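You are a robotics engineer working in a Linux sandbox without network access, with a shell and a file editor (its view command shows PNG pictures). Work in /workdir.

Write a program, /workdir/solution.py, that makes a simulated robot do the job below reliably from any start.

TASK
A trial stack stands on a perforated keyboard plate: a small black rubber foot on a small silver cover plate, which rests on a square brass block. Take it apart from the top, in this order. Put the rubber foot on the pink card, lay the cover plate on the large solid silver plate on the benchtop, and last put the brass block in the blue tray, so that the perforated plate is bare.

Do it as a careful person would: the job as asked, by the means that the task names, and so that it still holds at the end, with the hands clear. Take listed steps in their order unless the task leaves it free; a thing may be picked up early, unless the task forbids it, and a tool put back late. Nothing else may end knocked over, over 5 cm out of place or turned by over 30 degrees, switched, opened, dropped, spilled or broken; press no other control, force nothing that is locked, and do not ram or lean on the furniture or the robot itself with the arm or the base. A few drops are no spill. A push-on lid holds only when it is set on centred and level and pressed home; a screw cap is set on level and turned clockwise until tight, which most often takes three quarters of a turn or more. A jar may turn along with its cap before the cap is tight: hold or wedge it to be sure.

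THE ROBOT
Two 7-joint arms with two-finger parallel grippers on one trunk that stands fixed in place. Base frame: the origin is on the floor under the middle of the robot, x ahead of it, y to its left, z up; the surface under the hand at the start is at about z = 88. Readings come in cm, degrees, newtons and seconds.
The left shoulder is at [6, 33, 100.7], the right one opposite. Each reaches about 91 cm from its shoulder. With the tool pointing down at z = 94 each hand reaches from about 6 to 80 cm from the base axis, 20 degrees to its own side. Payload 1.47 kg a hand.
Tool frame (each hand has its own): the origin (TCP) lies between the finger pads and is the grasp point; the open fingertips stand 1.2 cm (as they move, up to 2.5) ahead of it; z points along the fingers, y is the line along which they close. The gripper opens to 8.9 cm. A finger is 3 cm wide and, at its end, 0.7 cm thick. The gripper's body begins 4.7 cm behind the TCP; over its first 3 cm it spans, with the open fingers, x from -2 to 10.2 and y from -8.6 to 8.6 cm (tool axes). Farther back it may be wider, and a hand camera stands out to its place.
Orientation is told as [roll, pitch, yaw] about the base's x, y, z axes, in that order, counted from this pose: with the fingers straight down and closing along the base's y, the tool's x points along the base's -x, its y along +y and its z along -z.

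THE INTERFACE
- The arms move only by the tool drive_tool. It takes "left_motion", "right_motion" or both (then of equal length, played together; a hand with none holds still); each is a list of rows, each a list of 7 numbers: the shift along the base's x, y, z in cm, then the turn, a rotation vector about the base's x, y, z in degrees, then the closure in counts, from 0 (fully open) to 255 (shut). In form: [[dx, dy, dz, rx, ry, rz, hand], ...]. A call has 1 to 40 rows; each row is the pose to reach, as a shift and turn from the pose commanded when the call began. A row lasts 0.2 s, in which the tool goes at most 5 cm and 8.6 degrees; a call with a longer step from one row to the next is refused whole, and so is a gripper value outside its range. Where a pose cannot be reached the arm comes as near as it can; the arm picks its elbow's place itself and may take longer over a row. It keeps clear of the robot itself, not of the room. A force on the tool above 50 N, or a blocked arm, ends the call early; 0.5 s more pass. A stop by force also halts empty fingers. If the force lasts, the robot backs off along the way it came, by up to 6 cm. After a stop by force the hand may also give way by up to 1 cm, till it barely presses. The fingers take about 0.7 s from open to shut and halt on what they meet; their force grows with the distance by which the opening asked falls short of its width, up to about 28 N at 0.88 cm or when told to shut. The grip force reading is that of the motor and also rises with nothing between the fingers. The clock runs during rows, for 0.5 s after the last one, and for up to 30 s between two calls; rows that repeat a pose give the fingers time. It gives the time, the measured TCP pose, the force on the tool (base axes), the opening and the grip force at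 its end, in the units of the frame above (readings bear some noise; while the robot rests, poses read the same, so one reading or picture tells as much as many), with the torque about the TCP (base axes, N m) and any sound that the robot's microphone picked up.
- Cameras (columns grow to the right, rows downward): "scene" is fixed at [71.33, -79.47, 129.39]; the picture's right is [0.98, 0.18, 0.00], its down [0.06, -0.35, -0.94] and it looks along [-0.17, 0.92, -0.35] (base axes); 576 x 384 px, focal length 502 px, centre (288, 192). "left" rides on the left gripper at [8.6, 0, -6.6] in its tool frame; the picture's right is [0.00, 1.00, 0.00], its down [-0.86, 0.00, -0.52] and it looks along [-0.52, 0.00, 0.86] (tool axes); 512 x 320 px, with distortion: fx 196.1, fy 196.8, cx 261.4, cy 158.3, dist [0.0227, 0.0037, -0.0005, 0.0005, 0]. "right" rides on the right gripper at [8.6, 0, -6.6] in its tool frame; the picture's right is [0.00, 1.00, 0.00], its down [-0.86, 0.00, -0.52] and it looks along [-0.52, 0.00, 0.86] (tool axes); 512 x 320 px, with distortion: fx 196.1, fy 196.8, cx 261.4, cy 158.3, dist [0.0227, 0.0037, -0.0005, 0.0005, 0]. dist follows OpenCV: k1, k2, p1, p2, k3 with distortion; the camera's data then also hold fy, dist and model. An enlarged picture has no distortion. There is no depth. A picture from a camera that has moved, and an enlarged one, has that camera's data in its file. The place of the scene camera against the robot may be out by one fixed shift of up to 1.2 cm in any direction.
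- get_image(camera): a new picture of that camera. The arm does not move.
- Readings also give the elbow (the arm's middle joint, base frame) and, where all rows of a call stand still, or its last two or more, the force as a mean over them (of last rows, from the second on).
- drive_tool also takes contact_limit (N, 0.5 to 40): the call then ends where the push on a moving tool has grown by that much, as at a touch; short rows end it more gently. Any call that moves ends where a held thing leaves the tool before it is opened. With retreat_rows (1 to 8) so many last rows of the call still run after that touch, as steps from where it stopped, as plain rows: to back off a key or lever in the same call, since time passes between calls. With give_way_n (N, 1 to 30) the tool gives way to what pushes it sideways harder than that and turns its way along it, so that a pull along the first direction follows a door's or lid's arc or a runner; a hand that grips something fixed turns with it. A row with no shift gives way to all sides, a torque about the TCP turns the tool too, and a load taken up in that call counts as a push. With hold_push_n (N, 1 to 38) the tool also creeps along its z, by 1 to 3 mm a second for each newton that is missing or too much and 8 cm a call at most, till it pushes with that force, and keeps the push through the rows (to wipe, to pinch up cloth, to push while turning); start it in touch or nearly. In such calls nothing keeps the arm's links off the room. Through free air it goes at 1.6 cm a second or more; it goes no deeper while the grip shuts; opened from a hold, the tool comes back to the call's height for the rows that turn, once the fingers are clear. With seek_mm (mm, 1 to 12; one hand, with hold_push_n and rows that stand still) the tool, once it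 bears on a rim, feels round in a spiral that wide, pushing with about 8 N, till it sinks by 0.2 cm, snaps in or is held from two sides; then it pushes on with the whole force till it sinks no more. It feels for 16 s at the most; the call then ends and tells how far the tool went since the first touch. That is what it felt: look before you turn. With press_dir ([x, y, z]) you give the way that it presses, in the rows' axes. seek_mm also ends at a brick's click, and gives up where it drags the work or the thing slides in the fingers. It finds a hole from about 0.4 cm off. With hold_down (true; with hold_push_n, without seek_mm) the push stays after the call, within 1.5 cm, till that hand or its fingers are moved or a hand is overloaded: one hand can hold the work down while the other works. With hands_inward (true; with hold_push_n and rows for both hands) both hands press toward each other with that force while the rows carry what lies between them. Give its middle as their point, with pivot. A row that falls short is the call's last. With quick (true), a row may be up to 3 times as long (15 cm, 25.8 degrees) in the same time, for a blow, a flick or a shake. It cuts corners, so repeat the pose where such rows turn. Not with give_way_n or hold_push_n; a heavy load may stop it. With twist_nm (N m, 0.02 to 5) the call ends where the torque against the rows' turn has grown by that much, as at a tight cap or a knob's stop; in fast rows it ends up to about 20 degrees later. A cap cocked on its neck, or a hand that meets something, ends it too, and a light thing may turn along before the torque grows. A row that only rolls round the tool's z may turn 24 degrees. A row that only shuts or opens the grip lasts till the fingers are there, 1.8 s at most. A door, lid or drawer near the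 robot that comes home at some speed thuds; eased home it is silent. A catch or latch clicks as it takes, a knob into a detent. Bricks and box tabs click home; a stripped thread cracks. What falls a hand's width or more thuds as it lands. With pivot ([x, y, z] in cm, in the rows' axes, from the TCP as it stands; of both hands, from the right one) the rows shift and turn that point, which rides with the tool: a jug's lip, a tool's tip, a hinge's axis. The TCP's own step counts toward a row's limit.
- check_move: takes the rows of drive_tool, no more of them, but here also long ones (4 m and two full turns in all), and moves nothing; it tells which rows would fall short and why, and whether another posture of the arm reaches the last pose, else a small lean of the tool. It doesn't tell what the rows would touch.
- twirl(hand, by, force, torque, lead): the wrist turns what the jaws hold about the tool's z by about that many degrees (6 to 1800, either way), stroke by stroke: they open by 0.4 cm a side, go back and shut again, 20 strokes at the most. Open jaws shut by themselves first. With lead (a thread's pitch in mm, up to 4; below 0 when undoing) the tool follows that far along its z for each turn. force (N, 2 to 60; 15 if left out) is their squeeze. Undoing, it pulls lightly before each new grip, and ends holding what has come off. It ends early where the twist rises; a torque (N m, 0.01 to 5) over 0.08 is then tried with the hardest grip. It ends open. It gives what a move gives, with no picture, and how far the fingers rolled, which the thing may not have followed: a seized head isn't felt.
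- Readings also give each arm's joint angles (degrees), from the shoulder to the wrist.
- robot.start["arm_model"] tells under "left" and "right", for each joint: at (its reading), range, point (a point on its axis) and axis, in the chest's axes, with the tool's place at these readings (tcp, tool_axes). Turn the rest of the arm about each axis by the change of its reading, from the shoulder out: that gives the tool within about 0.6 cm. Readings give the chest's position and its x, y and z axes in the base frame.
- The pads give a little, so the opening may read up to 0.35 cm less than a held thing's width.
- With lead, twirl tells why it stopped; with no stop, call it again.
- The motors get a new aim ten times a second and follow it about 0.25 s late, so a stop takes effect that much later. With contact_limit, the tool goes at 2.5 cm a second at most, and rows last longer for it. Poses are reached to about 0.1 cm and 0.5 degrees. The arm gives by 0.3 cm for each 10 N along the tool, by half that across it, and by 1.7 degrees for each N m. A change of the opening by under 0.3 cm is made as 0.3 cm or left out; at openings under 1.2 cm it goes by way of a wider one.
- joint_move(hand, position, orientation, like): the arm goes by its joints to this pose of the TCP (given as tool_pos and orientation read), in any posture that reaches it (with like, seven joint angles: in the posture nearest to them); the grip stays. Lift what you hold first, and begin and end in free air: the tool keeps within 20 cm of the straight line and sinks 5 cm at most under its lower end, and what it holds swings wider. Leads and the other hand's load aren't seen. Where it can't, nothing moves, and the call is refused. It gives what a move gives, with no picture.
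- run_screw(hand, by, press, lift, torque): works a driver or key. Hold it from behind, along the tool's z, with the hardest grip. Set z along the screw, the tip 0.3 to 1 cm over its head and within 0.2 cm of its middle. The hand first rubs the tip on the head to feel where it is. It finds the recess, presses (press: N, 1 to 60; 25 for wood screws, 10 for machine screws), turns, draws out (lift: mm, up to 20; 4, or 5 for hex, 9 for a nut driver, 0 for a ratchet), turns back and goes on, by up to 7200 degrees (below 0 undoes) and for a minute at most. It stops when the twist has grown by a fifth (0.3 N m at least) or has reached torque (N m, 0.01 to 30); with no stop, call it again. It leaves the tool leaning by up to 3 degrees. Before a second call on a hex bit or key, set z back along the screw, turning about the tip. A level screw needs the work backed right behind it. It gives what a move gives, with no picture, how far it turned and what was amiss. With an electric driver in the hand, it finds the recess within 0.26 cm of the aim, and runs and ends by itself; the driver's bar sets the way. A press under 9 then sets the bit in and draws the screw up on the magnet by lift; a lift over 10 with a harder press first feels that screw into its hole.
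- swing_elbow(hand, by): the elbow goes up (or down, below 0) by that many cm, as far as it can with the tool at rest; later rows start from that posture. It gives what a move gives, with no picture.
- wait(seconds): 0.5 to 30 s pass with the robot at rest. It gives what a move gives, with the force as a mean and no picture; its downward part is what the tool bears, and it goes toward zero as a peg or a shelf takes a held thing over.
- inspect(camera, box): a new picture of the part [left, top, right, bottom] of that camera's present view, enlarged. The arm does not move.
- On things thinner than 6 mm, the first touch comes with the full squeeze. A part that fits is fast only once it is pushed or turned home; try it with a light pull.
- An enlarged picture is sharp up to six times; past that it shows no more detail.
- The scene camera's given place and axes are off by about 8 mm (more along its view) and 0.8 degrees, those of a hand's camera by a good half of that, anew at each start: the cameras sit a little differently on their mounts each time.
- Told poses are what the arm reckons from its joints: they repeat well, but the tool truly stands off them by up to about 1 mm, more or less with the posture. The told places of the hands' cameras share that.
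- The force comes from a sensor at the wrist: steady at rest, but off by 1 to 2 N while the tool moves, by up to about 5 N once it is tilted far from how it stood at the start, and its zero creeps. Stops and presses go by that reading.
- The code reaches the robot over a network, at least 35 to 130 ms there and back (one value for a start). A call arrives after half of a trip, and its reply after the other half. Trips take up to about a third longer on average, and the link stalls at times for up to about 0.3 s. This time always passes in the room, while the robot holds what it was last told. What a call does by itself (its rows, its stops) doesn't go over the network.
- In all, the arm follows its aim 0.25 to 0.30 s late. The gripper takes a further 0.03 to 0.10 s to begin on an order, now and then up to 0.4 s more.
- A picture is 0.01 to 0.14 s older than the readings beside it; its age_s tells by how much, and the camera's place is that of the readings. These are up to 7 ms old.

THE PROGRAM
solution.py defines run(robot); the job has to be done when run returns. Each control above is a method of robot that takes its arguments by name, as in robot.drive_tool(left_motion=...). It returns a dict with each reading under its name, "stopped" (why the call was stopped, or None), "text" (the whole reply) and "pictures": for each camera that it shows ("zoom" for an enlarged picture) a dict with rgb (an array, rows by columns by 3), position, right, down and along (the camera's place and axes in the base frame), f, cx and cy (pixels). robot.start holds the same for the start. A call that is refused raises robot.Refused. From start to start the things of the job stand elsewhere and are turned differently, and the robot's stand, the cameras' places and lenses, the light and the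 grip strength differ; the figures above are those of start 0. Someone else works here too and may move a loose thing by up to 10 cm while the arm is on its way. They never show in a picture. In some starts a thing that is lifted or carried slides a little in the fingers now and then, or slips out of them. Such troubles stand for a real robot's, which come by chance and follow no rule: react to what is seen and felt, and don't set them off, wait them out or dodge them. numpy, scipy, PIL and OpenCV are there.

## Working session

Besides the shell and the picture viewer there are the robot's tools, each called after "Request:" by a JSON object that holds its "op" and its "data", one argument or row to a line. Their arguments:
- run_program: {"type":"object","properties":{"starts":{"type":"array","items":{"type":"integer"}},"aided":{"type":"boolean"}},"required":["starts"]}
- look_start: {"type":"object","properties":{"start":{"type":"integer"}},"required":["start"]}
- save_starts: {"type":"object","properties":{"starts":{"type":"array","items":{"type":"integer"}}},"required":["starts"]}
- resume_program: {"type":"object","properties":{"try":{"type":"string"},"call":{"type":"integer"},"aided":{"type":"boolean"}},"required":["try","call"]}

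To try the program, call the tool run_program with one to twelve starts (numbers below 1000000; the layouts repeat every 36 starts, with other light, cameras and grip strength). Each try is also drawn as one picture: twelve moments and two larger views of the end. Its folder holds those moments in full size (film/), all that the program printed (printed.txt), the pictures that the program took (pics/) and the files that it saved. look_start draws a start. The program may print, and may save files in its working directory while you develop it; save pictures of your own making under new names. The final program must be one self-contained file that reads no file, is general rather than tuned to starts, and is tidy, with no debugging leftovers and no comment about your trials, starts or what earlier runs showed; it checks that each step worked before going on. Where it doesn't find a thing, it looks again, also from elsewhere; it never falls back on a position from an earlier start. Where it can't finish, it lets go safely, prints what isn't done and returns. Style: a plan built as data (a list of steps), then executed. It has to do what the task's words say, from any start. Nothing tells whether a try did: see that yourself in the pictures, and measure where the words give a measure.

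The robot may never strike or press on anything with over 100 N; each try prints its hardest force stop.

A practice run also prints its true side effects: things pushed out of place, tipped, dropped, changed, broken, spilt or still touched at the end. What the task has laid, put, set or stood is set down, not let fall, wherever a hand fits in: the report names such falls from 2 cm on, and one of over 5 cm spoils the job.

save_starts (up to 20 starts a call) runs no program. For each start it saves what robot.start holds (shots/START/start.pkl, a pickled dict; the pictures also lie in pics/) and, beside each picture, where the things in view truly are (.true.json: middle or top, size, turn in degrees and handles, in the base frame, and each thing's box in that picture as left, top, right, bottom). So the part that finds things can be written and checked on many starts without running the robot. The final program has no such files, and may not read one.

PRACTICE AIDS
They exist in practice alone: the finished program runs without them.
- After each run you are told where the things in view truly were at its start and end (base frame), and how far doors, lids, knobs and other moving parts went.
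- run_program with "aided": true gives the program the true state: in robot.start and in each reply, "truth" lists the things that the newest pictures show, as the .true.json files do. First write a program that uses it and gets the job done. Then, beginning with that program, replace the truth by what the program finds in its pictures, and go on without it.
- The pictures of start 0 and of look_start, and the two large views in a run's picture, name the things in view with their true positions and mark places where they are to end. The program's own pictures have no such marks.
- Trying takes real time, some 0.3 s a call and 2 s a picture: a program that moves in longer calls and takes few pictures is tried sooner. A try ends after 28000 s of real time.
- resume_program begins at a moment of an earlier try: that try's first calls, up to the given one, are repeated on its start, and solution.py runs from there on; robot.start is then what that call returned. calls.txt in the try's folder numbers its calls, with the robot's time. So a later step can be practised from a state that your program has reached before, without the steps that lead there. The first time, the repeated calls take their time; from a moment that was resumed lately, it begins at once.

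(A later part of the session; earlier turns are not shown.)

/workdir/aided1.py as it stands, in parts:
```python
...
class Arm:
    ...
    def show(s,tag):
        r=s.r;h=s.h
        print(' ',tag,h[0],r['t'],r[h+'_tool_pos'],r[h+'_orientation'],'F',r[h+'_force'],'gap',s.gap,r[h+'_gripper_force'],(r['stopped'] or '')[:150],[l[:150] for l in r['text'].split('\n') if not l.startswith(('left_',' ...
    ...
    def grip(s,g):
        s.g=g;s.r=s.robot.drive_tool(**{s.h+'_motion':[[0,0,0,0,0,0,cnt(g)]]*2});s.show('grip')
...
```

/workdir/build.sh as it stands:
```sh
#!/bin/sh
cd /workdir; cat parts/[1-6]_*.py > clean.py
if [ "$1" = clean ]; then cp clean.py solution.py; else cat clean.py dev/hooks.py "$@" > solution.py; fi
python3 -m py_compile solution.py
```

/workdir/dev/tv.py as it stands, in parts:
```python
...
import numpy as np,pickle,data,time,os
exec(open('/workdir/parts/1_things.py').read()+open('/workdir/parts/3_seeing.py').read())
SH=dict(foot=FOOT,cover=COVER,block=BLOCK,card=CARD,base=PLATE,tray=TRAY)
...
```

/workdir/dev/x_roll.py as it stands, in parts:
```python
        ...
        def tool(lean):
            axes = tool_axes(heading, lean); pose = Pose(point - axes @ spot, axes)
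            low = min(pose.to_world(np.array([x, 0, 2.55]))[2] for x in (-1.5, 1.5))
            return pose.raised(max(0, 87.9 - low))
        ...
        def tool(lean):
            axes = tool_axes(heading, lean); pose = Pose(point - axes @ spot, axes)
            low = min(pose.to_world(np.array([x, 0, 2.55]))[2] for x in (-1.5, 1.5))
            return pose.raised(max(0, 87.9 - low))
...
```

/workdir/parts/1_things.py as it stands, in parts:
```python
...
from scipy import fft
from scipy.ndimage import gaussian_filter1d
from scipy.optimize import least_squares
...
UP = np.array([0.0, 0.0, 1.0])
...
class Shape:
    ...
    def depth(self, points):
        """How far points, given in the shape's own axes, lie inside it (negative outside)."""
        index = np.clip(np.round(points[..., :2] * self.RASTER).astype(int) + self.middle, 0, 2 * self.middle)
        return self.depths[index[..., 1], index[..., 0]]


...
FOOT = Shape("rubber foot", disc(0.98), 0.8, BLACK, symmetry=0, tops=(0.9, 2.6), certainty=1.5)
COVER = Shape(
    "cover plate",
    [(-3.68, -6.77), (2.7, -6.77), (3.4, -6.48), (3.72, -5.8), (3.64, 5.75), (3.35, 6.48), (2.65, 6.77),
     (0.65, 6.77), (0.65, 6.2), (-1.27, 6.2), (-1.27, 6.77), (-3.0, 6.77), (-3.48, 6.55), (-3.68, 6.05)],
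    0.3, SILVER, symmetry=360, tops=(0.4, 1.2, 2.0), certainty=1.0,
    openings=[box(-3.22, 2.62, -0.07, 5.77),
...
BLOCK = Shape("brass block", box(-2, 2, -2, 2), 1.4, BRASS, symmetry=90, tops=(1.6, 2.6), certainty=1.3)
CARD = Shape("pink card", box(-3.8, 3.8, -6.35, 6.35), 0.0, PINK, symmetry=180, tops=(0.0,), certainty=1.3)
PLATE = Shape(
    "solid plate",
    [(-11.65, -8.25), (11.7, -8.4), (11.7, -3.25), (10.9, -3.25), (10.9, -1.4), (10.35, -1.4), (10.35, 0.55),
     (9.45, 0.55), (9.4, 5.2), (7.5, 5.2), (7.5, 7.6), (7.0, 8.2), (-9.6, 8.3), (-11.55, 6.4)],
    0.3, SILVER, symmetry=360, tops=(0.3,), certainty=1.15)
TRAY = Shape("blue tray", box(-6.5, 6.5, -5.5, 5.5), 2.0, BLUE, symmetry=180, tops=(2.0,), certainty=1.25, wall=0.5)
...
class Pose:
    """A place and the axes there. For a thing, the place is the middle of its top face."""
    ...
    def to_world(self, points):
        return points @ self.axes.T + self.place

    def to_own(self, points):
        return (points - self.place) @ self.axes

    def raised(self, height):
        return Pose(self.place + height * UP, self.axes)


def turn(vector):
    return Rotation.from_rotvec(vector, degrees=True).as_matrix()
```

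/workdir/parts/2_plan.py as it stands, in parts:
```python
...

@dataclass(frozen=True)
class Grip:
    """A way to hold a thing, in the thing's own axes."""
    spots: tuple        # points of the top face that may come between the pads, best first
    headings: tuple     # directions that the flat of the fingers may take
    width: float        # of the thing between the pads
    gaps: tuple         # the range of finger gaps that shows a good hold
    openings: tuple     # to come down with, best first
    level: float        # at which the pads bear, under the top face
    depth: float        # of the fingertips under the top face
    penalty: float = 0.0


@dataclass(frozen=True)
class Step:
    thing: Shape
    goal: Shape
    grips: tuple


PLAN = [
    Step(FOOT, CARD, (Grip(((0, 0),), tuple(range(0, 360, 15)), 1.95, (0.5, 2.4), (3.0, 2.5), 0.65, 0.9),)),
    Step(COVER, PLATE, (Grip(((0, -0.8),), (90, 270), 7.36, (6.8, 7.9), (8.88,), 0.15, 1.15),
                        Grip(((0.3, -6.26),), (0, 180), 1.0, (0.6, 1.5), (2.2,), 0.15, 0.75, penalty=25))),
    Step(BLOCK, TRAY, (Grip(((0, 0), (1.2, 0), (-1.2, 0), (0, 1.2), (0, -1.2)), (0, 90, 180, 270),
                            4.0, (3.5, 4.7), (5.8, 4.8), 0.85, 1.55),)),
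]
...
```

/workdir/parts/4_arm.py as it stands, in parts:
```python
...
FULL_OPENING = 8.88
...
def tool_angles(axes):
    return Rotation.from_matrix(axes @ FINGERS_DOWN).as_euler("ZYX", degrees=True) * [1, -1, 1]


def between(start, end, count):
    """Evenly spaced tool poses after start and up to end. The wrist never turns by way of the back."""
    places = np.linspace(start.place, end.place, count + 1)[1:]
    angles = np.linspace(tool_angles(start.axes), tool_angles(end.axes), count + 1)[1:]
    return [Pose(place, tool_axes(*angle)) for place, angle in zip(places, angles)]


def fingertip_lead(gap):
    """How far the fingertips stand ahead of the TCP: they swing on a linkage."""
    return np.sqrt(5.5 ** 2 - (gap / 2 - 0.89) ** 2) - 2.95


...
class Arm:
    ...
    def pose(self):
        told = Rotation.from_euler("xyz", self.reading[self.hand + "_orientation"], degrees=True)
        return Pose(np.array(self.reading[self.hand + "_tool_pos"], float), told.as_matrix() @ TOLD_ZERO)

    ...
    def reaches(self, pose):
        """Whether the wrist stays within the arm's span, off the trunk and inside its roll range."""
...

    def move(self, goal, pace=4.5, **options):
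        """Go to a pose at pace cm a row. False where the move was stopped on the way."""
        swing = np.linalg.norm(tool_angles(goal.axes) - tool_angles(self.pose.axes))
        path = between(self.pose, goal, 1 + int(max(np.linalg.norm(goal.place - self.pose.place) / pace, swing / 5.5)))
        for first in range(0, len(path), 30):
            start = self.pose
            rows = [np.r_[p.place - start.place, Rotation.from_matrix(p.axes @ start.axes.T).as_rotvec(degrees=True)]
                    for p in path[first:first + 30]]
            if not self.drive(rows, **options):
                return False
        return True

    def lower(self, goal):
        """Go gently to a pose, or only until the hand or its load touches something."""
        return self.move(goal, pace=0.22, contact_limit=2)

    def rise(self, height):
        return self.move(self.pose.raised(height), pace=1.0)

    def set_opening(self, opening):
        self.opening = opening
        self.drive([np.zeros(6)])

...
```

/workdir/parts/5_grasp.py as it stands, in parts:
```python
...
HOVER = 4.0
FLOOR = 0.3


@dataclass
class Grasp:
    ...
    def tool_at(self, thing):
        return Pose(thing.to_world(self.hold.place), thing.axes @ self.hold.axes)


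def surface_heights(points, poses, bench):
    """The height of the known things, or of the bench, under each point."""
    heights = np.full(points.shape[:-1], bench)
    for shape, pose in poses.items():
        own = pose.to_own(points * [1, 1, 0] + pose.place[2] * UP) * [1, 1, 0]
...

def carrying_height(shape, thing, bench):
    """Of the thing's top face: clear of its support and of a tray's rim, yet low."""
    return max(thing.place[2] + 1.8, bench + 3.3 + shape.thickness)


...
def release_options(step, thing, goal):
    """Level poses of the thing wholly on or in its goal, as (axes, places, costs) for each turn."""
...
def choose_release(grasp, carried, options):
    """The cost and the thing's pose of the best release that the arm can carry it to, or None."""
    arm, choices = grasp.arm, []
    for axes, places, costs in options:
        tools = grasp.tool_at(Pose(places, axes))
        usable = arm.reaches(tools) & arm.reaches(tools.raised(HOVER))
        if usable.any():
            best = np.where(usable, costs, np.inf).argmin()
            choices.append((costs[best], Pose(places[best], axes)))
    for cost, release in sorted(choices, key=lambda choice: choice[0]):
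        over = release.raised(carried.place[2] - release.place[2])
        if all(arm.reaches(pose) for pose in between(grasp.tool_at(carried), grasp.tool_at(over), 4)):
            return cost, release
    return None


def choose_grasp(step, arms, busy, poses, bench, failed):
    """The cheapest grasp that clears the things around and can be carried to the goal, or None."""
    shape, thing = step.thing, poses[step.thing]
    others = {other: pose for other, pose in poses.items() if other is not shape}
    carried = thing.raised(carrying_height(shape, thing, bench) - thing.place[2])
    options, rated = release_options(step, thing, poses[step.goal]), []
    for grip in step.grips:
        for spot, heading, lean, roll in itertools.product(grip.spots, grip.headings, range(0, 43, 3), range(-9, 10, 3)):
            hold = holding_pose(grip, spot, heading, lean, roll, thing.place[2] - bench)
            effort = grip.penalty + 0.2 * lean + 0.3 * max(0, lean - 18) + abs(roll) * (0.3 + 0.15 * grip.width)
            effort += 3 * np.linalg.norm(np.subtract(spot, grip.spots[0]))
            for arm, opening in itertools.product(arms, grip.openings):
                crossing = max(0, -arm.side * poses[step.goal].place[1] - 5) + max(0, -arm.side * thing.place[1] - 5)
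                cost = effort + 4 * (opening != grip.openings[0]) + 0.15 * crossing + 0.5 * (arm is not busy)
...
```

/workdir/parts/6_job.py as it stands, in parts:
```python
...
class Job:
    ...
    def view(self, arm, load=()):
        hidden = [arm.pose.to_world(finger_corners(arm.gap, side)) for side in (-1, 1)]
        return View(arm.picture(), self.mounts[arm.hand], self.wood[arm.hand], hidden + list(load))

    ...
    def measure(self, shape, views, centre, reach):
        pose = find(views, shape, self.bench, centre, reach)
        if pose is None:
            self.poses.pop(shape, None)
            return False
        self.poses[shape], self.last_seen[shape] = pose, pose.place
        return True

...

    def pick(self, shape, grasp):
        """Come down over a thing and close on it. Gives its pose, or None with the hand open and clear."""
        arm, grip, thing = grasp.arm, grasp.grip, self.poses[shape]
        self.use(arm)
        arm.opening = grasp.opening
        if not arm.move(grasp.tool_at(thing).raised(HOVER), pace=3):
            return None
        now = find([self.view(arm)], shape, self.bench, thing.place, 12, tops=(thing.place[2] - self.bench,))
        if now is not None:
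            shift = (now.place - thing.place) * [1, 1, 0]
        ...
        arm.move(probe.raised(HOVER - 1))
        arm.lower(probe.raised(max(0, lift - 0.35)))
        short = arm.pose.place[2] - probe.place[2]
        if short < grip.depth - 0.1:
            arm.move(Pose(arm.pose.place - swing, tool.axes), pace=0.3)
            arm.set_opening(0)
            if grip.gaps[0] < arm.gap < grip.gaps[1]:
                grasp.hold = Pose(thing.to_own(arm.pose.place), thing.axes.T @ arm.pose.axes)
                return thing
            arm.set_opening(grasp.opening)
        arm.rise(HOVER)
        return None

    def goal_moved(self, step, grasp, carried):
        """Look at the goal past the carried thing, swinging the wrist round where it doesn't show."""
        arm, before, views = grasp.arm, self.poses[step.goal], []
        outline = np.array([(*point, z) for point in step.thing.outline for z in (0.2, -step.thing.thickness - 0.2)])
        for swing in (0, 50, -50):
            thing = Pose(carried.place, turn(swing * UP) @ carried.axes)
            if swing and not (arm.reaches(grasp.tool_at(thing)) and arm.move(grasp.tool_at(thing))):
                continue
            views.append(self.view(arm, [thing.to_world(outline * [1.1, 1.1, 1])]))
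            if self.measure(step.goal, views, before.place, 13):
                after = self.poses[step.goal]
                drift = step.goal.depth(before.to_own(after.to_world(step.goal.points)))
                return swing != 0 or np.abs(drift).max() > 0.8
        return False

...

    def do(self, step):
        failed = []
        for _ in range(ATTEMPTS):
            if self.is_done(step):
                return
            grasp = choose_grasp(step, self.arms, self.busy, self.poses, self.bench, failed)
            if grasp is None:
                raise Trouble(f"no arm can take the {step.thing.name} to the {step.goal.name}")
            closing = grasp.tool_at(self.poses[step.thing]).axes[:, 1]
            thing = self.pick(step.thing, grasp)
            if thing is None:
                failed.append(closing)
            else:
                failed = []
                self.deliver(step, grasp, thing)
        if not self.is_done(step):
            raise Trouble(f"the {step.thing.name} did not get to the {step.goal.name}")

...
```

View /workdir/v/lay.png

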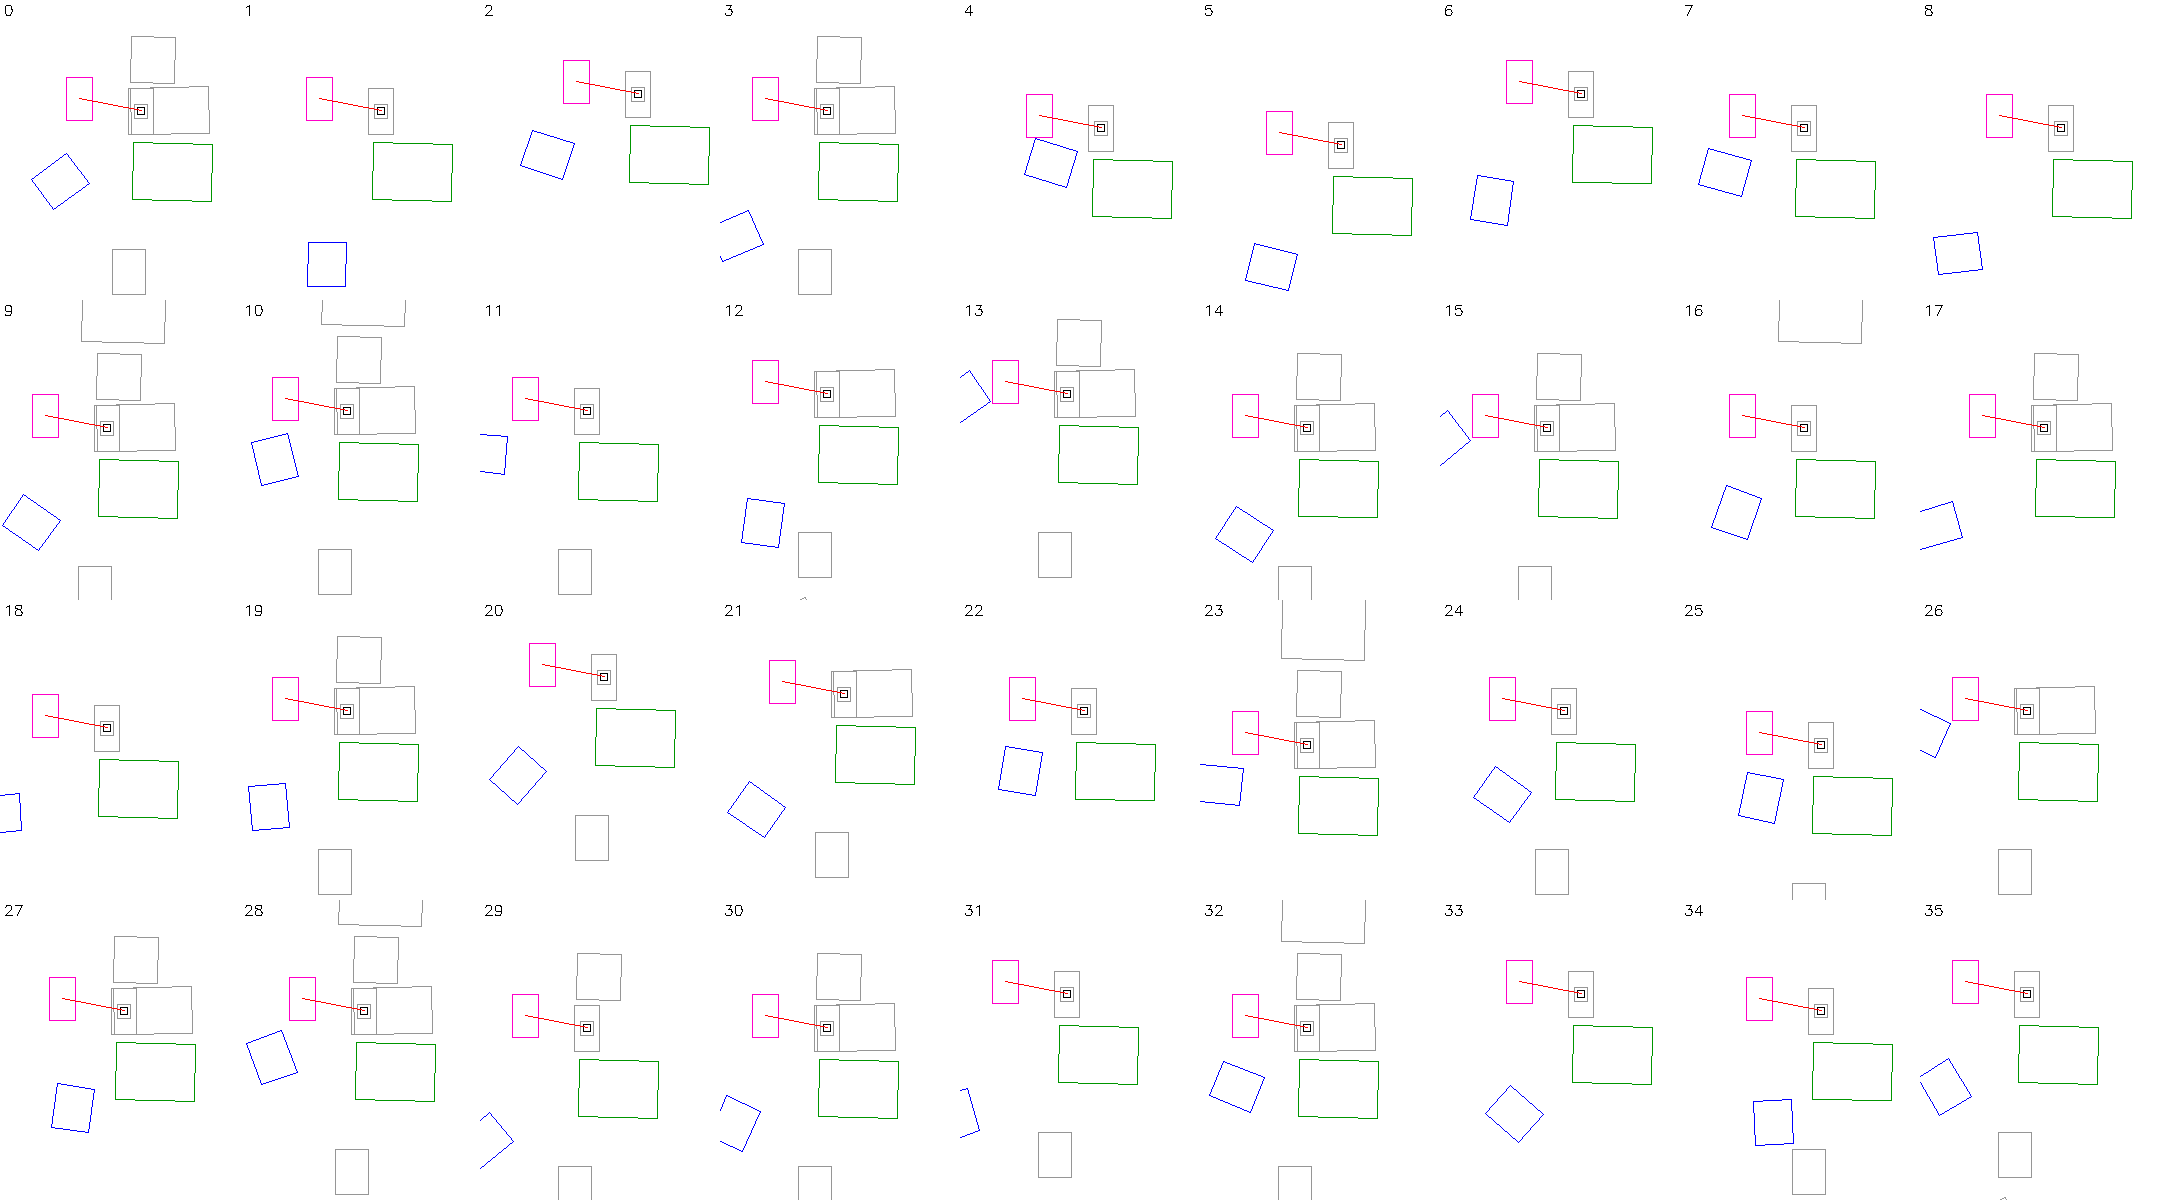

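```bash
cd /workdir && cp -r parts parts_bak1 && python3 - <<'E'
import re
def sub(f, a, b):
    s=open(f).read(); assert s.count(a)==1,(f,a,s.count(a)); open(f,'w').write(s.replace(a,b))
sub('parts/1_things.py','from scipy.ndimage import gaussian_filter1d','from scipy.ndimage import gaussian_filter1d, maximum_filter1d')
s=open('parts/2_plan.py').read()
i=s.index('@dataclass(frozen=True)\nclass Step')
s=s[:i]+'''@dataclass(frozen=True)
class Step:
    thing: Shape
    goal: Shape
    grips: tuple
    headroom: float     # the least height over the bench at which the load is carried


FOOT_BY_SIDES = Grip(spots=((0, 0),), headings=tuple(range(0, 360, 15)),
                     width=1.95, gaps=(0.5, 2.4), openings=(3.0, 2.5), level=0.65, depth=0.9)
COVER_BY_EDGES = Grip(spots=((0, -0.8),), headings=(90, 270),
                      width=7.36, gaps=(6.8, 7.9), openings=(8.88,), level=0.15, depth=1.15)
COVER_BY_END_BAR = Grip(spots=((0.3, -6.26),), headings=(0, 180),
                        width=1.0, gaps=(0.6, 1.5), openings=(2.2,), level=0.15, depth=0.75, penalty=25)
BLOCK_BY_SIDES = Grip(spots=((0, 0), (1.2, 0), (-1.2, 0), (0, 1.2), (0, -1.2)), headings=(0, 90, 180, 270),
                      width=4.0, gaps=(3.5, 4.7), openings=(5.8, 4.8), level=0.85, depth=1.55)

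PLAN = [
    Step(FOOT, CARD, (FOOT_BY_SIDES,), headroom=0.9),
    Step(COVER, PLATE, (COVER_BY_EDGES, COVER_BY_END_BAR), headroom=2.4),
    Step(BLOCK, TRAY, (BLOCK_BY_SIDES,), headroom=3.0),
]
ATTEMPTS = 10


'''
open('parts/2_plan.py','w').write(s)

sub('parts/4_arm.py','''def between(start, end, count):
    """Evenly spaced tool poses after start and up to end. The wrist never turns by way of the back."""
    places = np.linspace(start.place, end.place, count + 1)[1:]
    angles = np.linspace(tool_angles(start.axes), tool_angles(end.axes), count + 1)[1:]
''','''def between(start, end, pace, swing=5.5):
    """Tool poses after start and up to end, at most pace and swing apart. The wrist never turns by the back."""
    first, last = tool_angles(start.axes), tool_angles(end.axes)
    count = 1 + int(max(np.linalg.norm(end.place - start.place) / pace, np.linalg.norm(last - first) / swing))
    places, angles = np.linspace(start.place, end.place, count + 1)[1:], np.linspace(first, last, count + 1)[1:]
''')
sub('parts/4_arm.py','''    def move(self, goal, pace=4.5, **options):
        """Go to a pose at pace cm a row. False where the move was stopped on the way."""
        swing = np.linalg.norm(tool_angles(goal.axes) - tool_angles(self.pose.axes))
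        path = between(self.pose, goal, 1 + int(max(np.linalg.norm(goal.place - self.pose.place) / pace, swing / 5.5)))
        for first''','''    def follow(self, path, **options):
        """Go through a list of poses. False where the move was stopped on the way."""
        for first''')
sub('parts/4_arm.py','''    def lower(self, goal):''','''    def move(self, goal, pace=4.5, **options):
        return self.follow(between(self.pose, goal, pace), **options)

    def lower(self, goal):''')

sub('parts/5_grasp.py','FLOOR = 0.3\n','FLOOR = 0.3\nCLEARANCE = 0.9\n')
sub('parts/5_grasp.py','''thing.axes @ self.hold.axes)

''','''thing.axes @ self.hold.axes)

    def thing_at(self, tool):
        axes = tool.axes @ self.hold.axes.T
        return Pose(tool.place - axes @ self.hold.place, axes)

''')
sub('parts/5_grasp.py','''def carrying_height(shape, thing, bench):
    """Of the thing's top face: clear of its support and of a tray's rim, yet low."""
    return max(thing.place[2] + 1.8, bench + 3.3 + shape.thickness)
''','''def skimming(path, step, grasp, others, bench):
    """A tool path with the load kept just clear of what lies below, so that a slip is a short fall."""
    width = grasp.grip.width
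    tips = [(x, y, fingertip_lead(width)) for x in (-1.5, 0, 1.5) for y in (-width / 2 - 0.7, width / 2 + 0.7)]
    load = np.vstack([tips, grasp.hold.to_own(step.thing.points - step.thing.thickness * UP)])
    points = np.array([tool.to_world(load) for tool in path])
    floors = np.maximum(surface_heights(points, others, bench) + CLEARANCE, bench + step.headroom)
    heights = maximum_filter1d((floors - points[..., 2]).max(1) + [tool.place[2] for tool in path], 3)
    return [tool.raised(height - tool.place[2]) for tool, height in zip(path, heights)]
''')
sub('parts/5_grasp.py','between(grasp.tool_at(carried), grasp.tool_at(over), 4))','between(grasp.tool_at(carried), grasp.tool_at(over), 8, 25))')
sub('parts/5_grasp.py','''    carried = thing.raised(carrying_height(shape, thing, bench) - thing.place[2])
''','''    carried = thing.raised(step.headroom)
''')
s=open('parts/6_job.py').read()
i=s.index('    def goal_moved'); j=s.index('    def do(self')
s=s[:i]+'''    def goal_moved(self, step, grasp):
        """Look at the goal past the carried thing, swinging the wrist round where it doesn't show."""
        arm, before, views = grasp.arm, self.poses[step.goal], []
        carried = grasp.thing_at(arm.pose)
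        outline = np.array([(*point, z) for point in step.thing.outline for z in (0.2, -step.thing.thickness - 0.2)])
        for swing in (0, 50, -50):
            thing = Pose(carried.place, turn(swing * UP) @ carried.axes)
            if swing and not (arm.reaches(grasp.tool_at(thing)) and arm.move(grasp.tool_at(thing))):
                continue
            views.append(self.view(arm, [thing.to_world(outline * [1.1, 1.1, 1])]))
            if self.measure(step.goal, views, before.place, 13):
                after = self.poses[step.goal]
                drift = step.goal.depth(before.to_own(after.to_world(step.goal.points)))
                return swing != 0 or np.abs(drift).max() > 0.8
        return False

    def deliver(self, step, grasp):
        """Carry the held thing to its goal and set it down by touch; leave the hand open and clear."""
        arm, least_gap = grasp.arm, grasp.grip.gaps[0]
        del self.poses[step.thing]
        lifted, = skimming([arm.pose], step, grasp, self.poses, self.bench)
        going = arm.rise(max(lifted.place[2] - arm.pose.place[2], CLEARANCE))
        for _ in range(3):
            if not going or arm.gap < least_gap:
                break
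            carried = grasp.thing_at(arm.pose)
            choice = choose_release(grasp, carried, release_options(step, carried, self.poses[step.goal]))
            if choice is None:
                break
            path = skimming(between(arm.pose, grasp.tool_at(choice[1]), 1.2), step, grasp, self.poses, self.bench)
            going = arm.follow(path) and arm.gap > least_gap and self.goal_moved(step, grasp)
        place = grasp.thing_at(arm.pose).place
        self.last_seen[step.thing] = np.r_[place[:2], self.bench + 1]
        if arm.gap > least_gap:
            arm.lower(arm.pose.raised(self.bench + step.thing.thickness - 0.6 - place[2]))
            arm.set_opening(min(arm.gap + 1.3, FULL_OPENING))
        arm.rise(HOVER)

'''+s[j:]
open('parts/6_job.py','w').write(s)
sub('parts/6_job.py','''            thing = self.pick(step.thing, grasp)
            if thing is None:
                failed.append(closing)
            else:
                failed = []
                self.deliver(step, grasp, thing)
''','''            if self.pick(step.thing, grasp):
                self.deliver(step, grasp)
                failed = []
            else:
                failed.append(closing)
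''')
sub('parts/6_job.py','Gives its pose, or None with the hand open and clear.','Where that fails, the hand is left open and clear.')
s=open('parts/6_job.py').read()
i=s.index('    def pick'); j=s.index('    def goal_moved')
s=s[:i]+s[i:j].replace('return None','return False').replace('return thing','return True')+s[j:]
open('parts/6_job.py','w').write(s)
E
./build.sh && cat dev/tp.py | head -40
```

```text
import sys,pickle,time;sys.path.insert(0,'/workdir')
from clean import *
np.set_printoptions(suppress=True,precision=1)
class R: start=pickle.load(open('/workdir/shots/3/start.pkl','rb'))
arms=[Arm(R,h) for h in HANDS]
def P(x,y,z,a=0): return Pose(np.array([x,y,z],float),turn(a*UP))
for bx,by,tx,ty in((61.5,9.2,34.6,-27.4),(61.5,14.2,30.5,13.1),(61.5,14.2,28.8,-21.2),(61.5,4.2,30.5,1),(66.5,19.2,41,-9.6),(66.5,4.2,43,-8),(71.5,9.2,55.6,-35.8),(71.5,-.8,51,-36.6),(71.5,14.2,52,-21),(71.5,4.2,41,-32.5),(76.5,14.2,49.8,-3.5),(76.5,4.2,58,-30)):
    poses={FOOT:P(bx,by+.1,90.5),COVER:P(bx,by+.1,90.05),CARD:P(bx-18,by+3.8,88),PLATE:P(bx+9.2,by-17.8,88.3),TRAY:P(tx,ty,90,30)}
    print(bx,by,tx,ty);busy=arms[1]
    for st in PLAN:
        if st.thing is BLOCK: poses[BLOCK]=P(bx,by,89.85)
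        t=time.time();g=choose_grasp(st,arms,busy,poses,88.,[]);th=poses[st.thing]
        if g is None: print('   none',st.thing.name);continue
        busy=g.arm;c,r=choose_release(g,th.raised(2),release_options(st,th,poses[st.goal]))
        print('   ',st.thing.name[:5],g.arm.hand,g.grip.width,g.opening,tool_angles(g.tool_at(th).axes),'->',tool_angles(g.tool_at(r).axes),poses[st.goal].to_own(r.place)[:2],round(c,1),f'{time.time()-t:.1f}s','look',[round(tool_angles(x[0].axes)[1]) if (x:=a.stereo_poses(r.place,21)) else None for a in arms])
        poses[st.thing]=r
```

Request:
{"op": "run_program", "data": {
  "starts": [13,2,8,5,12,7,9,4]
}}

```text
start 13: the program ran to its end; ended at 176 s after 94 calls; force stops 0; side effects: none; picture: runs/016_start13/film.png
truly, at the start (base frame, cm): rubber foot middle [61.5, 14.4, 90.4], turned -90.0 degrees; index card middle [43.5, 18.0, 88.0], turned -90.0 degrees; arrow key cover plate middle [61.5, 14.3, 89.9], turned -90.0 degrees; short base plate middle [70.7, -3.6, 88.1], turned -91.0 degrees; brass case foot middle [61.5, 14.2, 89.0], turned -90.0 degrees; finished parts tray top [30.5, 13.1, 88.3], turned -146.0 degrees; finished parts tray middle [30.5, 13.1, 89.0], turned -146.0 degrees; red test key middle [55.0, -28.6, 91.5], slid to -0.0 (shut 0.0, open 0.4); yellow test key middle [55.0, -31.0, 91.5], slid to -0.0 (shut 0.0, open 0.4); green test key middle [55.0, -33.4, 91.5], slid to -0.0 (shut 0.0, open 0.4); blue test key middle [55.0, -35.8, 91.5], slid to -0.0 (shut 0.0, open 0.4); key tester middle [58.0, -33.0, 89.4], turned -90.0 degrees; number-pad switch plate middle [70.0, 14.4, 88.1], turned -89.0 degrees; divider strip middle [65.0, 29.3, 88.1], turned -91.0 degrees
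truly, at the end (base frame, cm): rubber foot middle [43.7, 18.0, 88.4], turned -87.0 degrees; index card middle [43.5, 18.0, 88.0], turned -90.0 degrees; arrow key cover plate middle [70.0, -3.5, 88.4], turned -32.0 degrees; short base plate middle [70.7, -3.6, 88.1], turned -91.0 degrees; brass case foot middle [30.4, 13.1, 89.1], turned -91.0 degrees; finished parts tray top [30.5, 13.1, 88.3], turned -146.0 degrees; keycap middle [53.0, -62.8, 91.1], turned -90.0 degrees; brown-stem key switch middle [54.7, -49.8, 89.2], turned -96.0 degrees; blue-stem key switch middle [54.6, -54.0, 89.2], turned -71.0 degrees; red-stem key switch middle [54.7, -46.5, 89.2], turned -66.0 degrees; keycap middle [53.0, -66.0, 91.1], turned -90.0 degrees; blue test key middle [55.0, -35.8, 91.5], slid to -0.0 (shut 0.0, open 0.4); switch tray middle [56.5, -50.0, 88.9], turned -88.0 degrees; green test key middle [55.0, -33.4, 91.5], slid to -0.0 (shut 0.0, open 0.4); keycap display block middle [53.0, -66.0, 89.3], turned -90.0 degrees; keycap middle [53.0, -69.2, 91.1], turned -90.0 degrees
truly, parts that move: red test key slides from 0 (shut) to 4 (open) mm: -0 at the start, -0 to -0 on the way, -0 at the end; yellow test key slides from 0 (shut) to 4 (open) mm: -0 at the start, -0 to -0 on the way, -0 at the end; green test key slides from 0 (shut) to 4 (open) mm: -0 at the start, -0 to -0 on the way, -0 at the end; blue test key slides from 0 (shut) to 4 (open) mm: -0 at the start, -0 to -0 on the way, -0 at the end; key tester switch turns from 9 (shut) to -9 (open) degrees: 9 at the start, 9 to 9 on the way, 9 at the end
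Done: the stack is taken apart and each piece is in its place.
grasps 3 short 0 lost 0 none 1

start 2: the program ran to its end; ended at 208 s after 120 calls; force stops 0; side effects: none; picture: runs/016_start2/film.png
truly, at the start (base frame, cm): rubber foot middle [76.5, 14.4, 90.4], turned -90.0 degrees; index card middle [58.5, 18.0, 88.0], turned -90.0 degrees; arrow key cover plate middle [76.5, 14.3, 89.9], turned -90.0 degrees; short base plate middle [85.7, -3.6, 88.1], turned -91.0 degrees; brass case foot middle [76.5, 14.2, 89.0], turned -90.0 degrees; finished parts tray top [49.8, -3.5, 88.3], turned -18.0 degrees; finished parts tray middle [49.8, -3.5, 89.0], turned -18.0 degrees; red test key middle [70.0, -28.6, 91.5], slid to -0.0 (shut 0.0, open 0.4)
truly, at the end (base frame, cm): rubber foot middle [58.6, 17.9, 88.4], turned -90.0 degrees; index card middle [58.5, 18.0, 88.0], turned -90.0 degrees; arrow key cover plate middle [82.7, -2.0, 88.4], turned -11.0 degrees; short base plate middle [85.7, -3.6, 88.1], turned -91.0 degrees; brass case foot middle [49.6, -3.5, 89.1], turned -91.0 degrees; finished parts tray top [49.8, -3.5, 88.3], turned -18.0 degrees
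truly, parts that move: red test key slides from 0 (shut) to 4 (open) mm: -0 at the start, -0 to -0 on the way, -0 at the end; blue test key slides from 0 (shut) to 4 (open) mm: -0 at the start, -0 to -0 on the way, -0 at the end; green test key slides from 0 (shut) to 4 (open) mm: -0 at the start, -0 to -0 on the way, -0 at the end; yellow test key slides from 0 (shut) to 4 (open) mm: -0 at the start, -0 to -0 on the way, -0 at the end; key tester switch turns from 9 (shut) to -9 (open) degrees: 9 at the start, 9 to 9 on the way, 9 at the end
Done: the stack is taken apart and each piece is in its place.
grasps 5 short 0 lost 2 none 1

start 8: the program ran to its end; ended at 237 s after 134 calls; force stops 0; side effects: none; picture: runs/016_start8/film.png
truly, at the start (base frame, cm): rubber foot middle [71.5, 4.4, 90.4], turned -90.0 degrees; index card middle [53.5, 8.0, 88.0], turned -90.0 degrees; arrow key cover plate middle [71.5, 4.3, 89.9], turned -90.0 degrees; short base plate middle [80.7, -13.6, 88.1], turned -91.0 degrees; brass case foot middle [71.5, 4.2, 89.0], turned -90.0 degrees; finished parts tray top [41.2, -32.5, 88.3], turned -173.0 degrees; finished parts tray middle [41.2, -32.5, 89.0], turned -173.0 degrees; red test key middle [65.0, -38.6, 91.5], slid to -0.0 (shut 0.0, open 0.4); yellow test key middle [65.0, -41.0, 91.5], slid to -0.0 (shut 0.0, open 0.4); green test key middle [65.0, -43.4, 91.5], slid to -0.0 (shut 0.0, open 0.4)
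truly, at the end (base frame, cm): rubber foot middle [53.6, 7.9, 88.4], turned -88.0 degrees; index card middle [53.5, 8.0, 88.0], turned -90.0 degrees; arrow key cover plate middle [80.1, -13.6, 88.4], turned -150.0 degrees; short base plate middle [80.7, -13.5, 88.1], turned -91.0 degrees; brass case foot middle [41.1, -32.6, 89.1], turned -90.0 degrees; finished parts tray top [41.2, -32.5, 88.3], turned -173.0 degrees; finished parts tray middle [41.2, -32.5, 89.0], turned -173.0 degrees; blue test key middle [65.0, -45.8, 91.5], slid to -0.0 (shut 0.0, open 0.4); green test key middle [65.0, -43.4, 91.5], slid to -0.0 (shut 0.0, open 0.4); yellow test key middle [65.0, -41.0, 91.5], slid to -0.0 (shut 0.0, open 0.4); red test key middle [65.0, -38.6, 91.5], slid to -0.0 (shut 0.0, open 0.4); red-stem key switch middle [64.7, -56.5, 89.2], turned -66.0 degrees; brown-stem key switch middle [64.7, -59.8, 89.2], turned -96.0 degrees; blue-stem key switch middle [64.6, -64.0, 89.2], turned -71.0 degrees; switch tray middle [66.5, -60.0, 88.9], turned -88.0 degrees; key tester middle [68.0, -43.0, 89.4], turned -90.0 degrees
truly, parts that move: red test key slides from 0 (shut) to 4 (open) mm: -0 at the start, -0 to -0 on the way, -0 at the end; yellow test key slides from 0 (shut) to 4 (open) mm: -0 at the start, -0 to -0 on the way, -0 at the end; green test key slides from 0 (shut) to 4 (open) mm: -0 at the start, -0 to -0 on the way, -0 at the end; blue test key slides from 0 (shut) to 4 (open) mm: -0 at the start, -0 to -0 on the way, -0 at the end; key tester switch turns from 9 (shut) to -9 (open) degrees: 9 at the start, 9 to 9 on the way, 9 at the end
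Done: the stack is taken apart and each piece is in its place.
grasps 6 short 0 lost 3 none 0

start 5: the program ran to its end; ended at 174 s after 96 calls; force stops 0; side effects: none; picture: runs/016_start5/film.png
truly, at the start (base frame, cm): rubber foot middle [71.5, -0.6, 90.4], turned -90.0 degrees; index card middle [53.5, 3.0, 88.0], turned -90.0 degrees; arrow key cover plate middle [71.5, -0.7, 89.9], turned -90.0 degrees; short base plate middle [80.7, -18.6, 88.1], turned -91.0 degrees; brass case foot middle [71.5, -0.8, 89.0], turned -90.0 degrees; finished parts tray top [51.0, -36.6, 88.3], turned -14.0 degrees; finished parts tray middle [51.0, -36.6, 89.0], turned -14.0 degrees
truly, at the end (base frame, cm): rubber foot middle [53.4, 2.8, 88.4], turned -88.0 degrees; index card middle [53.5, 3.0, 88.0], turned -90.0 degrees; arrow key cover plate middle [80.8, -18.5, 88.4], turned -150.0 degrees; short base plate middle [80.7, -18.6, 88.1], turned -91.0 degrees; brass case foot middle [50.8, -36.8, 89.1], turned -90.0 degrees; finished parts tray top [51.0, -36.6, 88.3], turned -14.0 degrees; finished parts tray middle [51.0, -36.6, 89.0], turned -14.0 degrees; blue test key middle [65.0, -50.8, 91.5], slid to -0.0 (shut 0.0, open 0.4); green test key middle [65.0, -48.4, 91.5], slid to -0.0 (shut 0.0, open 0.4); yellow test key middle [65.0, -46.0, 91.5], slid to -0.0 (shut 0.0, open 0.4); red test key middle [65.0, -43.6, 91.5], slid to -0.0 (shut 0.0, open 0.4); red-stem key switch middle [64.7, -61.5, 89.2], turned -66.0 degrees; key tester middle [68.0, -48.0, 89.4], turned -90.0 degrees; brown-stem key switch middle [64.7, -64.8, 89.2], turned -96.0 degrees; key tester switch middle [69.8, -52.4, 90.8], turned to 9.0 degrees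 (shut 9.0, open -9.0); blue-stem key switch middle [64.6, -69.0, 89.2], turned -71.0 degrees
truly, parts that move: yellow test key slides from 0 (shut) to 4 (open) mm: -0 at the start, -0 to -0 on the way, -0 at the end; red test key slides from 0 (shut) to 4 (open) mm: -0 at the start, -0 to -0 on the way, -0 at the end; green test key slides from 0 (shut) to 4 (open) mm: -0 at the start, -0 to -0 on the way, -0 at the end; blue test key slides from 0 (shut) to 4 (open) mm: -0 at the start, -0 to -0 on the way, -0 at the end; key tester switch turns from 9 (shut) to -9 (open) degrees: 9 at the start, 9 to 9 on the way, 9 at the end
Done: the stack is taken apart and each piece is in its place.
grasps 3 short 0 lost 0 none 0

start 12: the program ran to its end; ended at 180 s after 96 calls; force stops 0; side effects: none; picture: runs/016_start12/film.png
truly, at the start (base frame, cm): rubber foot middle [61.5, 14.4, 90.4], turned -90.0 degrees; index card middle [43.5, 18.0, 88.0], turned -90.0 degrees; arrow key cover plate middle [61.5, 14.3, 89.9], turned -90.0 degrees; short base plate middle [70.7, -3.6, 88.1], turned -91.0 degrees; brass case foot middle [61.5, 14.2, 89.0], turned -90.0 degrees; finished parts tray top [42.7, -23.6, 88.3], turned 82.0 degrees; finished parts tray middle [42.7, -23.6, 89.0], turned 82.0 degrees; red test key middle [55.0, -28.6, 91.5], slid to -0.0 (shut 0.0, open 0.4); yellow test key middle [55.0, -31.0, 91.5], slid to -0.0 (shut 0.0, open 0.4); green test key middle [55.0, -33.4, 91.5], slid to -0.0 (shut 0.0, open 0.4); blue test key middle [55.0, -35.8, 91.5], slid to -0.0 (shut 0.0, open 0.4); key tester middle [58.0, -33.0, 89.4], turned -90.0 degrees; key tester switch middle [59.8, -37.4, 90.8], turned to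 9.0 degrees (shut 9.0, open -9.0); red-stem key switch middle [54.7, -46.5, 89.2], turned -66.0 degrees; number-pad switch plate middle [70.0, 14.4, 88.1], turned -89.0 degrees
truly, at the end (base frame, cm): rubber foot middle [43.6, 17.9, 88.4], turned -84.0 degrees; index card middle [43.5, 18.0, 88.0], turned -90.0 degrees; arrow key cover plate middle [70.7, -3.6, 88.4], turned -31.0 degrees; short base plate middle [70.7, -3.6, 88.1], turned -91.0 degrees; brass case foot middle [42.6, -23.8, 89.1], turned -91.0 degrees; finished parts tray top [42.7, -23.6, 88.3], turned 82.0 degrees; brown-stem key switch middle [54.7, -49.8, 89.2], turned -96.0 degrees; red-stem key switch middle [54.7, -46.5, 89.2], turned -66.0 degrees; blue test key middle [55.0, -35.8, 91.5], slid to -0.0 (shut 0.0, open 0.4); switch tray middle [56.5, -50.0, 88.9], turned -88.0 degrees; green test key middle [55.0, -33.4, 91.5], slid to -0.0 (shut 0.0, open 0.4); yellow test key middle [55.0, -31.0, 91.5], slid to -0.0 (shut 0.0, open 0.4); key tester switch middle [59.8, -37.4, 90.8], turned to 9.0 degrees (shut 9.0, open -9.0); red test key middle [55.0, -28.6, 91.5], slid to -0.0 (shut 0.0, open 0.4); finished parts tray middle [42.7, -23.6, 89.0], turned 82.0 degrees; key tester middle [58.0, -33.0, 89.4], turned -90.0 degrees
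truly, parts that move: red test key slides from 0 (shut) to 4 (open) mm: -0 at the start, -0 to -0 on the way, -0 at the end; yellow test key slides from 0 (shut) to 4 (open) mm: -0 at the start, -0 to -0 on the way, -0 at the end; green test key slides from 0 (shut) to 4 (open) mm: -0 at the start, -0 to -0 on the way, -0 at the end; blue test key slides from 0 (shut) to 4 (open) mm: -0 at the start, -0 to -0 on the way, -0 at the end; key tester switch turns from 9 (shut) to -9 (open) degrees: 9 at the start, 9 to 9 on the way, 9 at the end
Done: the stack is taken apart and each piece is in its place.
grasps 3 short 0 lost 0 none 1

start 7: the program ran to its end; ended at 195 s after 109 calls; force stops 0; side effects: none; picture: runs/016_start7/film.png
truly, at the start (base frame, cm): rubber foot middle [66.5, 4.4, 90.4], turned -90.0 degrees; index card middle [48.5, 8.0, 88.0], turned -90.0 degrees; arrow key cover plate middle [66.5, 4.3, 89.9], turned -90.0 degrees; short base plate middle [75.7, -13.6, 88.1], turned -91.0 degrees; brass case foot middle [66.5, 4.2, 89.0], turned -90.0 degrees; finished parts tray top [43.2, -8.7, 88.3], turned 165.0 degrees; finished parts tray middle [43.2, -8.7, 89.0], turned 165.0 degrees; red test key middle [60.0, -38.6, 91.5], slid to -0.0 (shut 0.0, open 0.4); yellow test key middle [60.0, -41.0, 91.5], slid to -0.0 (shut 0.0, open 0.4); green test key middle [60.0, -43.4, 91.5], slid to -0.0 (shut 0.0, open 0.4)
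truly, at the end (base frame, cm): rubber foot middle [48.7, 8.2, 88.4], turned -81.0 degrees; index card middle [48.5, 8.0, 88.0], turned -90.0 degrees; arrow key cover plate middle [75.8, -13.7, 88.4], turned -151.0 degrees; short base plate middle [75.7, -13.6, 88.1], turned -91.0 degrees; brass case foot middle [43.1, -8.6, 89.1], turned -91.0 degrees; finished parts tray top [43.2, -8.7, 88.3], turned 165.0 degrees; blue test key middle [60.0, -45.8, 91.5], slid to -0.0 (shut 0.0, open 0.4); green test key middle [60.0, -43.4, 91.5], slid to -0.0 (shut 0.0, open 0.4); yellow test key middle [60.0, -41.0, 91.5], slid to -0.0 (shut 0.0, open 0.4); red test key middle [60.0, -38.6, 91.5], slid to -0.0 (shut 0.0, open 0.4); red-stem key switch middle [59.7, -56.5, 89.2], turned -66.0 degrees; brown-stem key switch middle [59.7, -59.8, 89.2], turned -96.0 degrees; blue-stem key switch middle [59.6, -64.0, 89.2], turned -71.0 degrees; key tester switch middle [64.8, -47.4, 90.8], turned to 9.0 degrees (shut 9.0, open -9.0); key tester middle [63.0, -43.0, 89.4], turned -90.0 degrees; switch tray middle [61.5, -60.0, 88.9], turned -88.0 degrees
truly, parts that move: red test key slides from 0 (shut) to 4 (open) mm: -0 at the start, -0 to -0 on the way, -0 at the end; yellow test key slides from 0 (shut) to 4 (open) mm: -0 at the start, -0 to -0 on the way, -0 at the end; green test key slides from 0 (shut) to 4 (open) mm: -0 at the start, -0 to -0 on the way, -0 at the end; blue test key slides from 0 (shut) to 4 (open) mm: -0 at the start, -0 to -0 on the way, -0 at the end; key tester switch turns from 9 (shut) to -9 (open) degrees: 9 at the start, 9 to 9 on the way, 9 at the end
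Done: the stack is taken apart and each piece is in its place.
grasps 4 short 0 lost 1 none 1

start 9: the program ran to its end; ended at 201 s after 113 calls; force stops 0; side effects: base plate left was pushed out of place; picture: runs/016_start9/film.png
truly, at the start (base frame, cm): rubber foot middle [61.5, 4.4, 90.4], turned -90.0 degrees; index card middle [43.5, 8.0, 88.0], turned -90.0 degrees; arrow key cover plate middle [61.5, 4.3, 89.9], turned -90.0 degrees; short base plate middle [70.7, -13.6, 88.1], turned -91.0 degrees; brass case foot middle [61.5, 4.2, 89.0], turned -90.0 degrees; finished parts tray top [39.2, -23.5, 88.3], turned -35.0 degrees; finished parts tray middle [39.2, -23.5, 89.0], turned -35.0 degrees; divider strip middle [65.0, 19.3, 88.1], turned -91.0 degrees; red test key middle [55.0, -38.6, 91.5], slid to -0.0 (shut 0.0, open 0.4); number-pad switch plate middle [70.0, 4.4, 88.1], turned -89.0 degrees; yellow test key middle [55.0, -41.0, 91.5], slid to -0.0 (shut 0.0, open 0.4); green test key middle [55.0, -43.4, 91.5], slid to -0.0 (shut 0.0, open 0.4); blue test key middle [55.0, -45.8, 91.5], slid to -0.0 (shut 0.0, open 0.4); five-light frame plate middle [66.4, 39.0, 88.2], turned -91.0 degrees; key tester middle [58.0, -43.0, 89.4], turned -90.0 degrees
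truly, at the end (base frame, cm): rubber foot middle [43.6, 7.8, 88.4], turned -88.0 degrees; index card middle [43.5, 8.0, 88.0], turned -90.0 degrees; arrow key cover plate middle [72.3, -27.8, 88.4], turned -151.0 degrees; short base plate middle [72.4, -27.7, 88.1], turned -85.0 degrees; brass case foot middle [39.2, -23.9, 89.1], turned -178.0 degrees; finished parts tray top [39.2, -23.5, 88.3], turned -35.0 degrees; blue test key middle [55.0, -45.8, 91.5], slid to -0.0 (shut 0.0, open 0.4); green test key middle [55.0, -43.4, 91.5], slid to -0.0 (shut 0.0, open 0.4); yellow test key middle [55.0, -41.0, 91.5], slid to -0.0 (shut 0.0, open 0.4); red test key middle [55.0, -38.6, 91.5], slid to -0.0 (shut 0.0, open 0.4); brown-stem key switch middle [54.7, -59.8, 89.2], turned -96.0 degrees; key tester switch middle [59.8, -47.4, 90.8], turned to 9.0 degrees (shut 9.0, open -9.0); key tester middle [58.0, -43.0, 89.4], turned -90.0 degrees; blue-stem key switch middle [54.6, -64.0, 89.2], turned -71.0 degrees; switch tray middle [56.5, -60.0, 88.9], turned -88.0 degrees; brown-stem key switch middle [58.4, -60.0, 89.2], turned -66.0 degrees
truly, parts that move: red test key slides from 0 (shut) to 4 (open) mm: -0 at the start, -0 to -0 on the way, -0 at the end; yellow test key slides from 0 (shut) to 4 (open) mm: -0 at the start, -0 to -0 on the way, -0 at the end; green test key slides from 0 (shut) to 4 (open) mm: -0 at the start, -0 to -0 on the way, -0 at the end; blue test key slides from 0 (shut) to 4 (open) mm: -0 at the start, -0 to -0 on the way, -0 at the end; key tester switch turns from 9 (shut) to -9 (open) degrees: 9 at the start, 9 to 9 on the way, 9 at the end
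Done: the stack is taken apart and each piece is in its place.
grasps 3 short 0 lost 0 none 4

start 4: the program ran to its end; ended at 183 s after 96 calls; force stops 0; side effects: none; picture: runs/016_start4/film.png
truly, at the start (base frame, cm): rubber foot middle [71.5, 4.4, 90.4], turned -90.0 degrees; index card middle [53.5, 8.0, 88.0], turned -90.0 degrees; arrow key cover plate middle [71.5, 4.3, 89.9], turned -90.0 degrees; short base plate middle [80.7, -13.6, 88.1], turned -91.0 degrees; brass case foot middle [71.5, 4.2, 89.0], turned -90.0 degrees; finished parts tray top [56.8, -6.0, 88.3], turned 163.0 degrees; finished parts tray middle [56.8, -6.0, 89.0], turned 163.0 degrees
truly, at the end (base frame, cm): rubber foot middle [53.4, 7.9, 88.4], turned -92.0 degrees; index card middle [53.5, 8.0, 88.0], turned -90.0 degrees; arrow key cover plate middle [80.7, -13.6, 88.4], turned -152.0 degrees; short base plate middle [80.7, -13.6, 88.1], turned -91.0 degrees; brass case foot middle [56.8, -6.1, 89.1], turned -89.0 degrees; finished parts tray top [56.8, -6.0, 88.3], turned 163.0 degrees; blue test key middle [65.0, -45.8, 91.5], slid to -0.0 (shut 0.0, open 0.4); green test key middle [65.0, -43.4, 91.5], slid to -0.0 (shut 0.0, open 0.4); yellow test key middle [65.0, -41.0, 91.5], slid to -0.0 (shut 0.0, open 0.4); red test key middle [65.0, -38.6, 91.5], slid to -0.0 (shut 0.0, open 0.4); red-stem key switch middle [64.7, -56.5, 89.2], turned -66.0 degrees; brown-stem key switch middle [64.7, -59.8, 89.2], turned -96.0 degrees; blue-stem key switch middle [64.6, -64.0, 89.2], turned -71.0 degrees; switch tray middle [66.5, -60.0, 88.9], turned -88.0 degrees; key tester middle [68.0, -43.0, 89.4], turned -90.0 degrees; key tester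 switch middle [69.8, -47.4, 90.8], turned to 9.0 degrees (shut 9.0, open -9.0)
truly, parts that move: blue test key slides from 0 (shut) to 4 (open) mm: -0 at the start, -0 to -0 on the way, -0 at the end; green test key slides from 0 (shut) to 4 (open) mm: -0 at the start, -0 to -0 on the way, -0 at the end; yellow test key slides from 0 (shut) to 4 (open) mm: -0 at the start, -0 to -0 on the way, -0 at the end; red test key slides from 0 (shut) to 4 (open) mm: -0 at the start, -0 to -0 on the way, -0 at the end; key tester switch turns from 9 (shut) to -9 (open) degrees: 9 at the start, 9 to 9 on the way, 9 at the end
Done: the stack is taken apart and each piece is in its place.
grasps 3 short 0 lost 0 none 1
```

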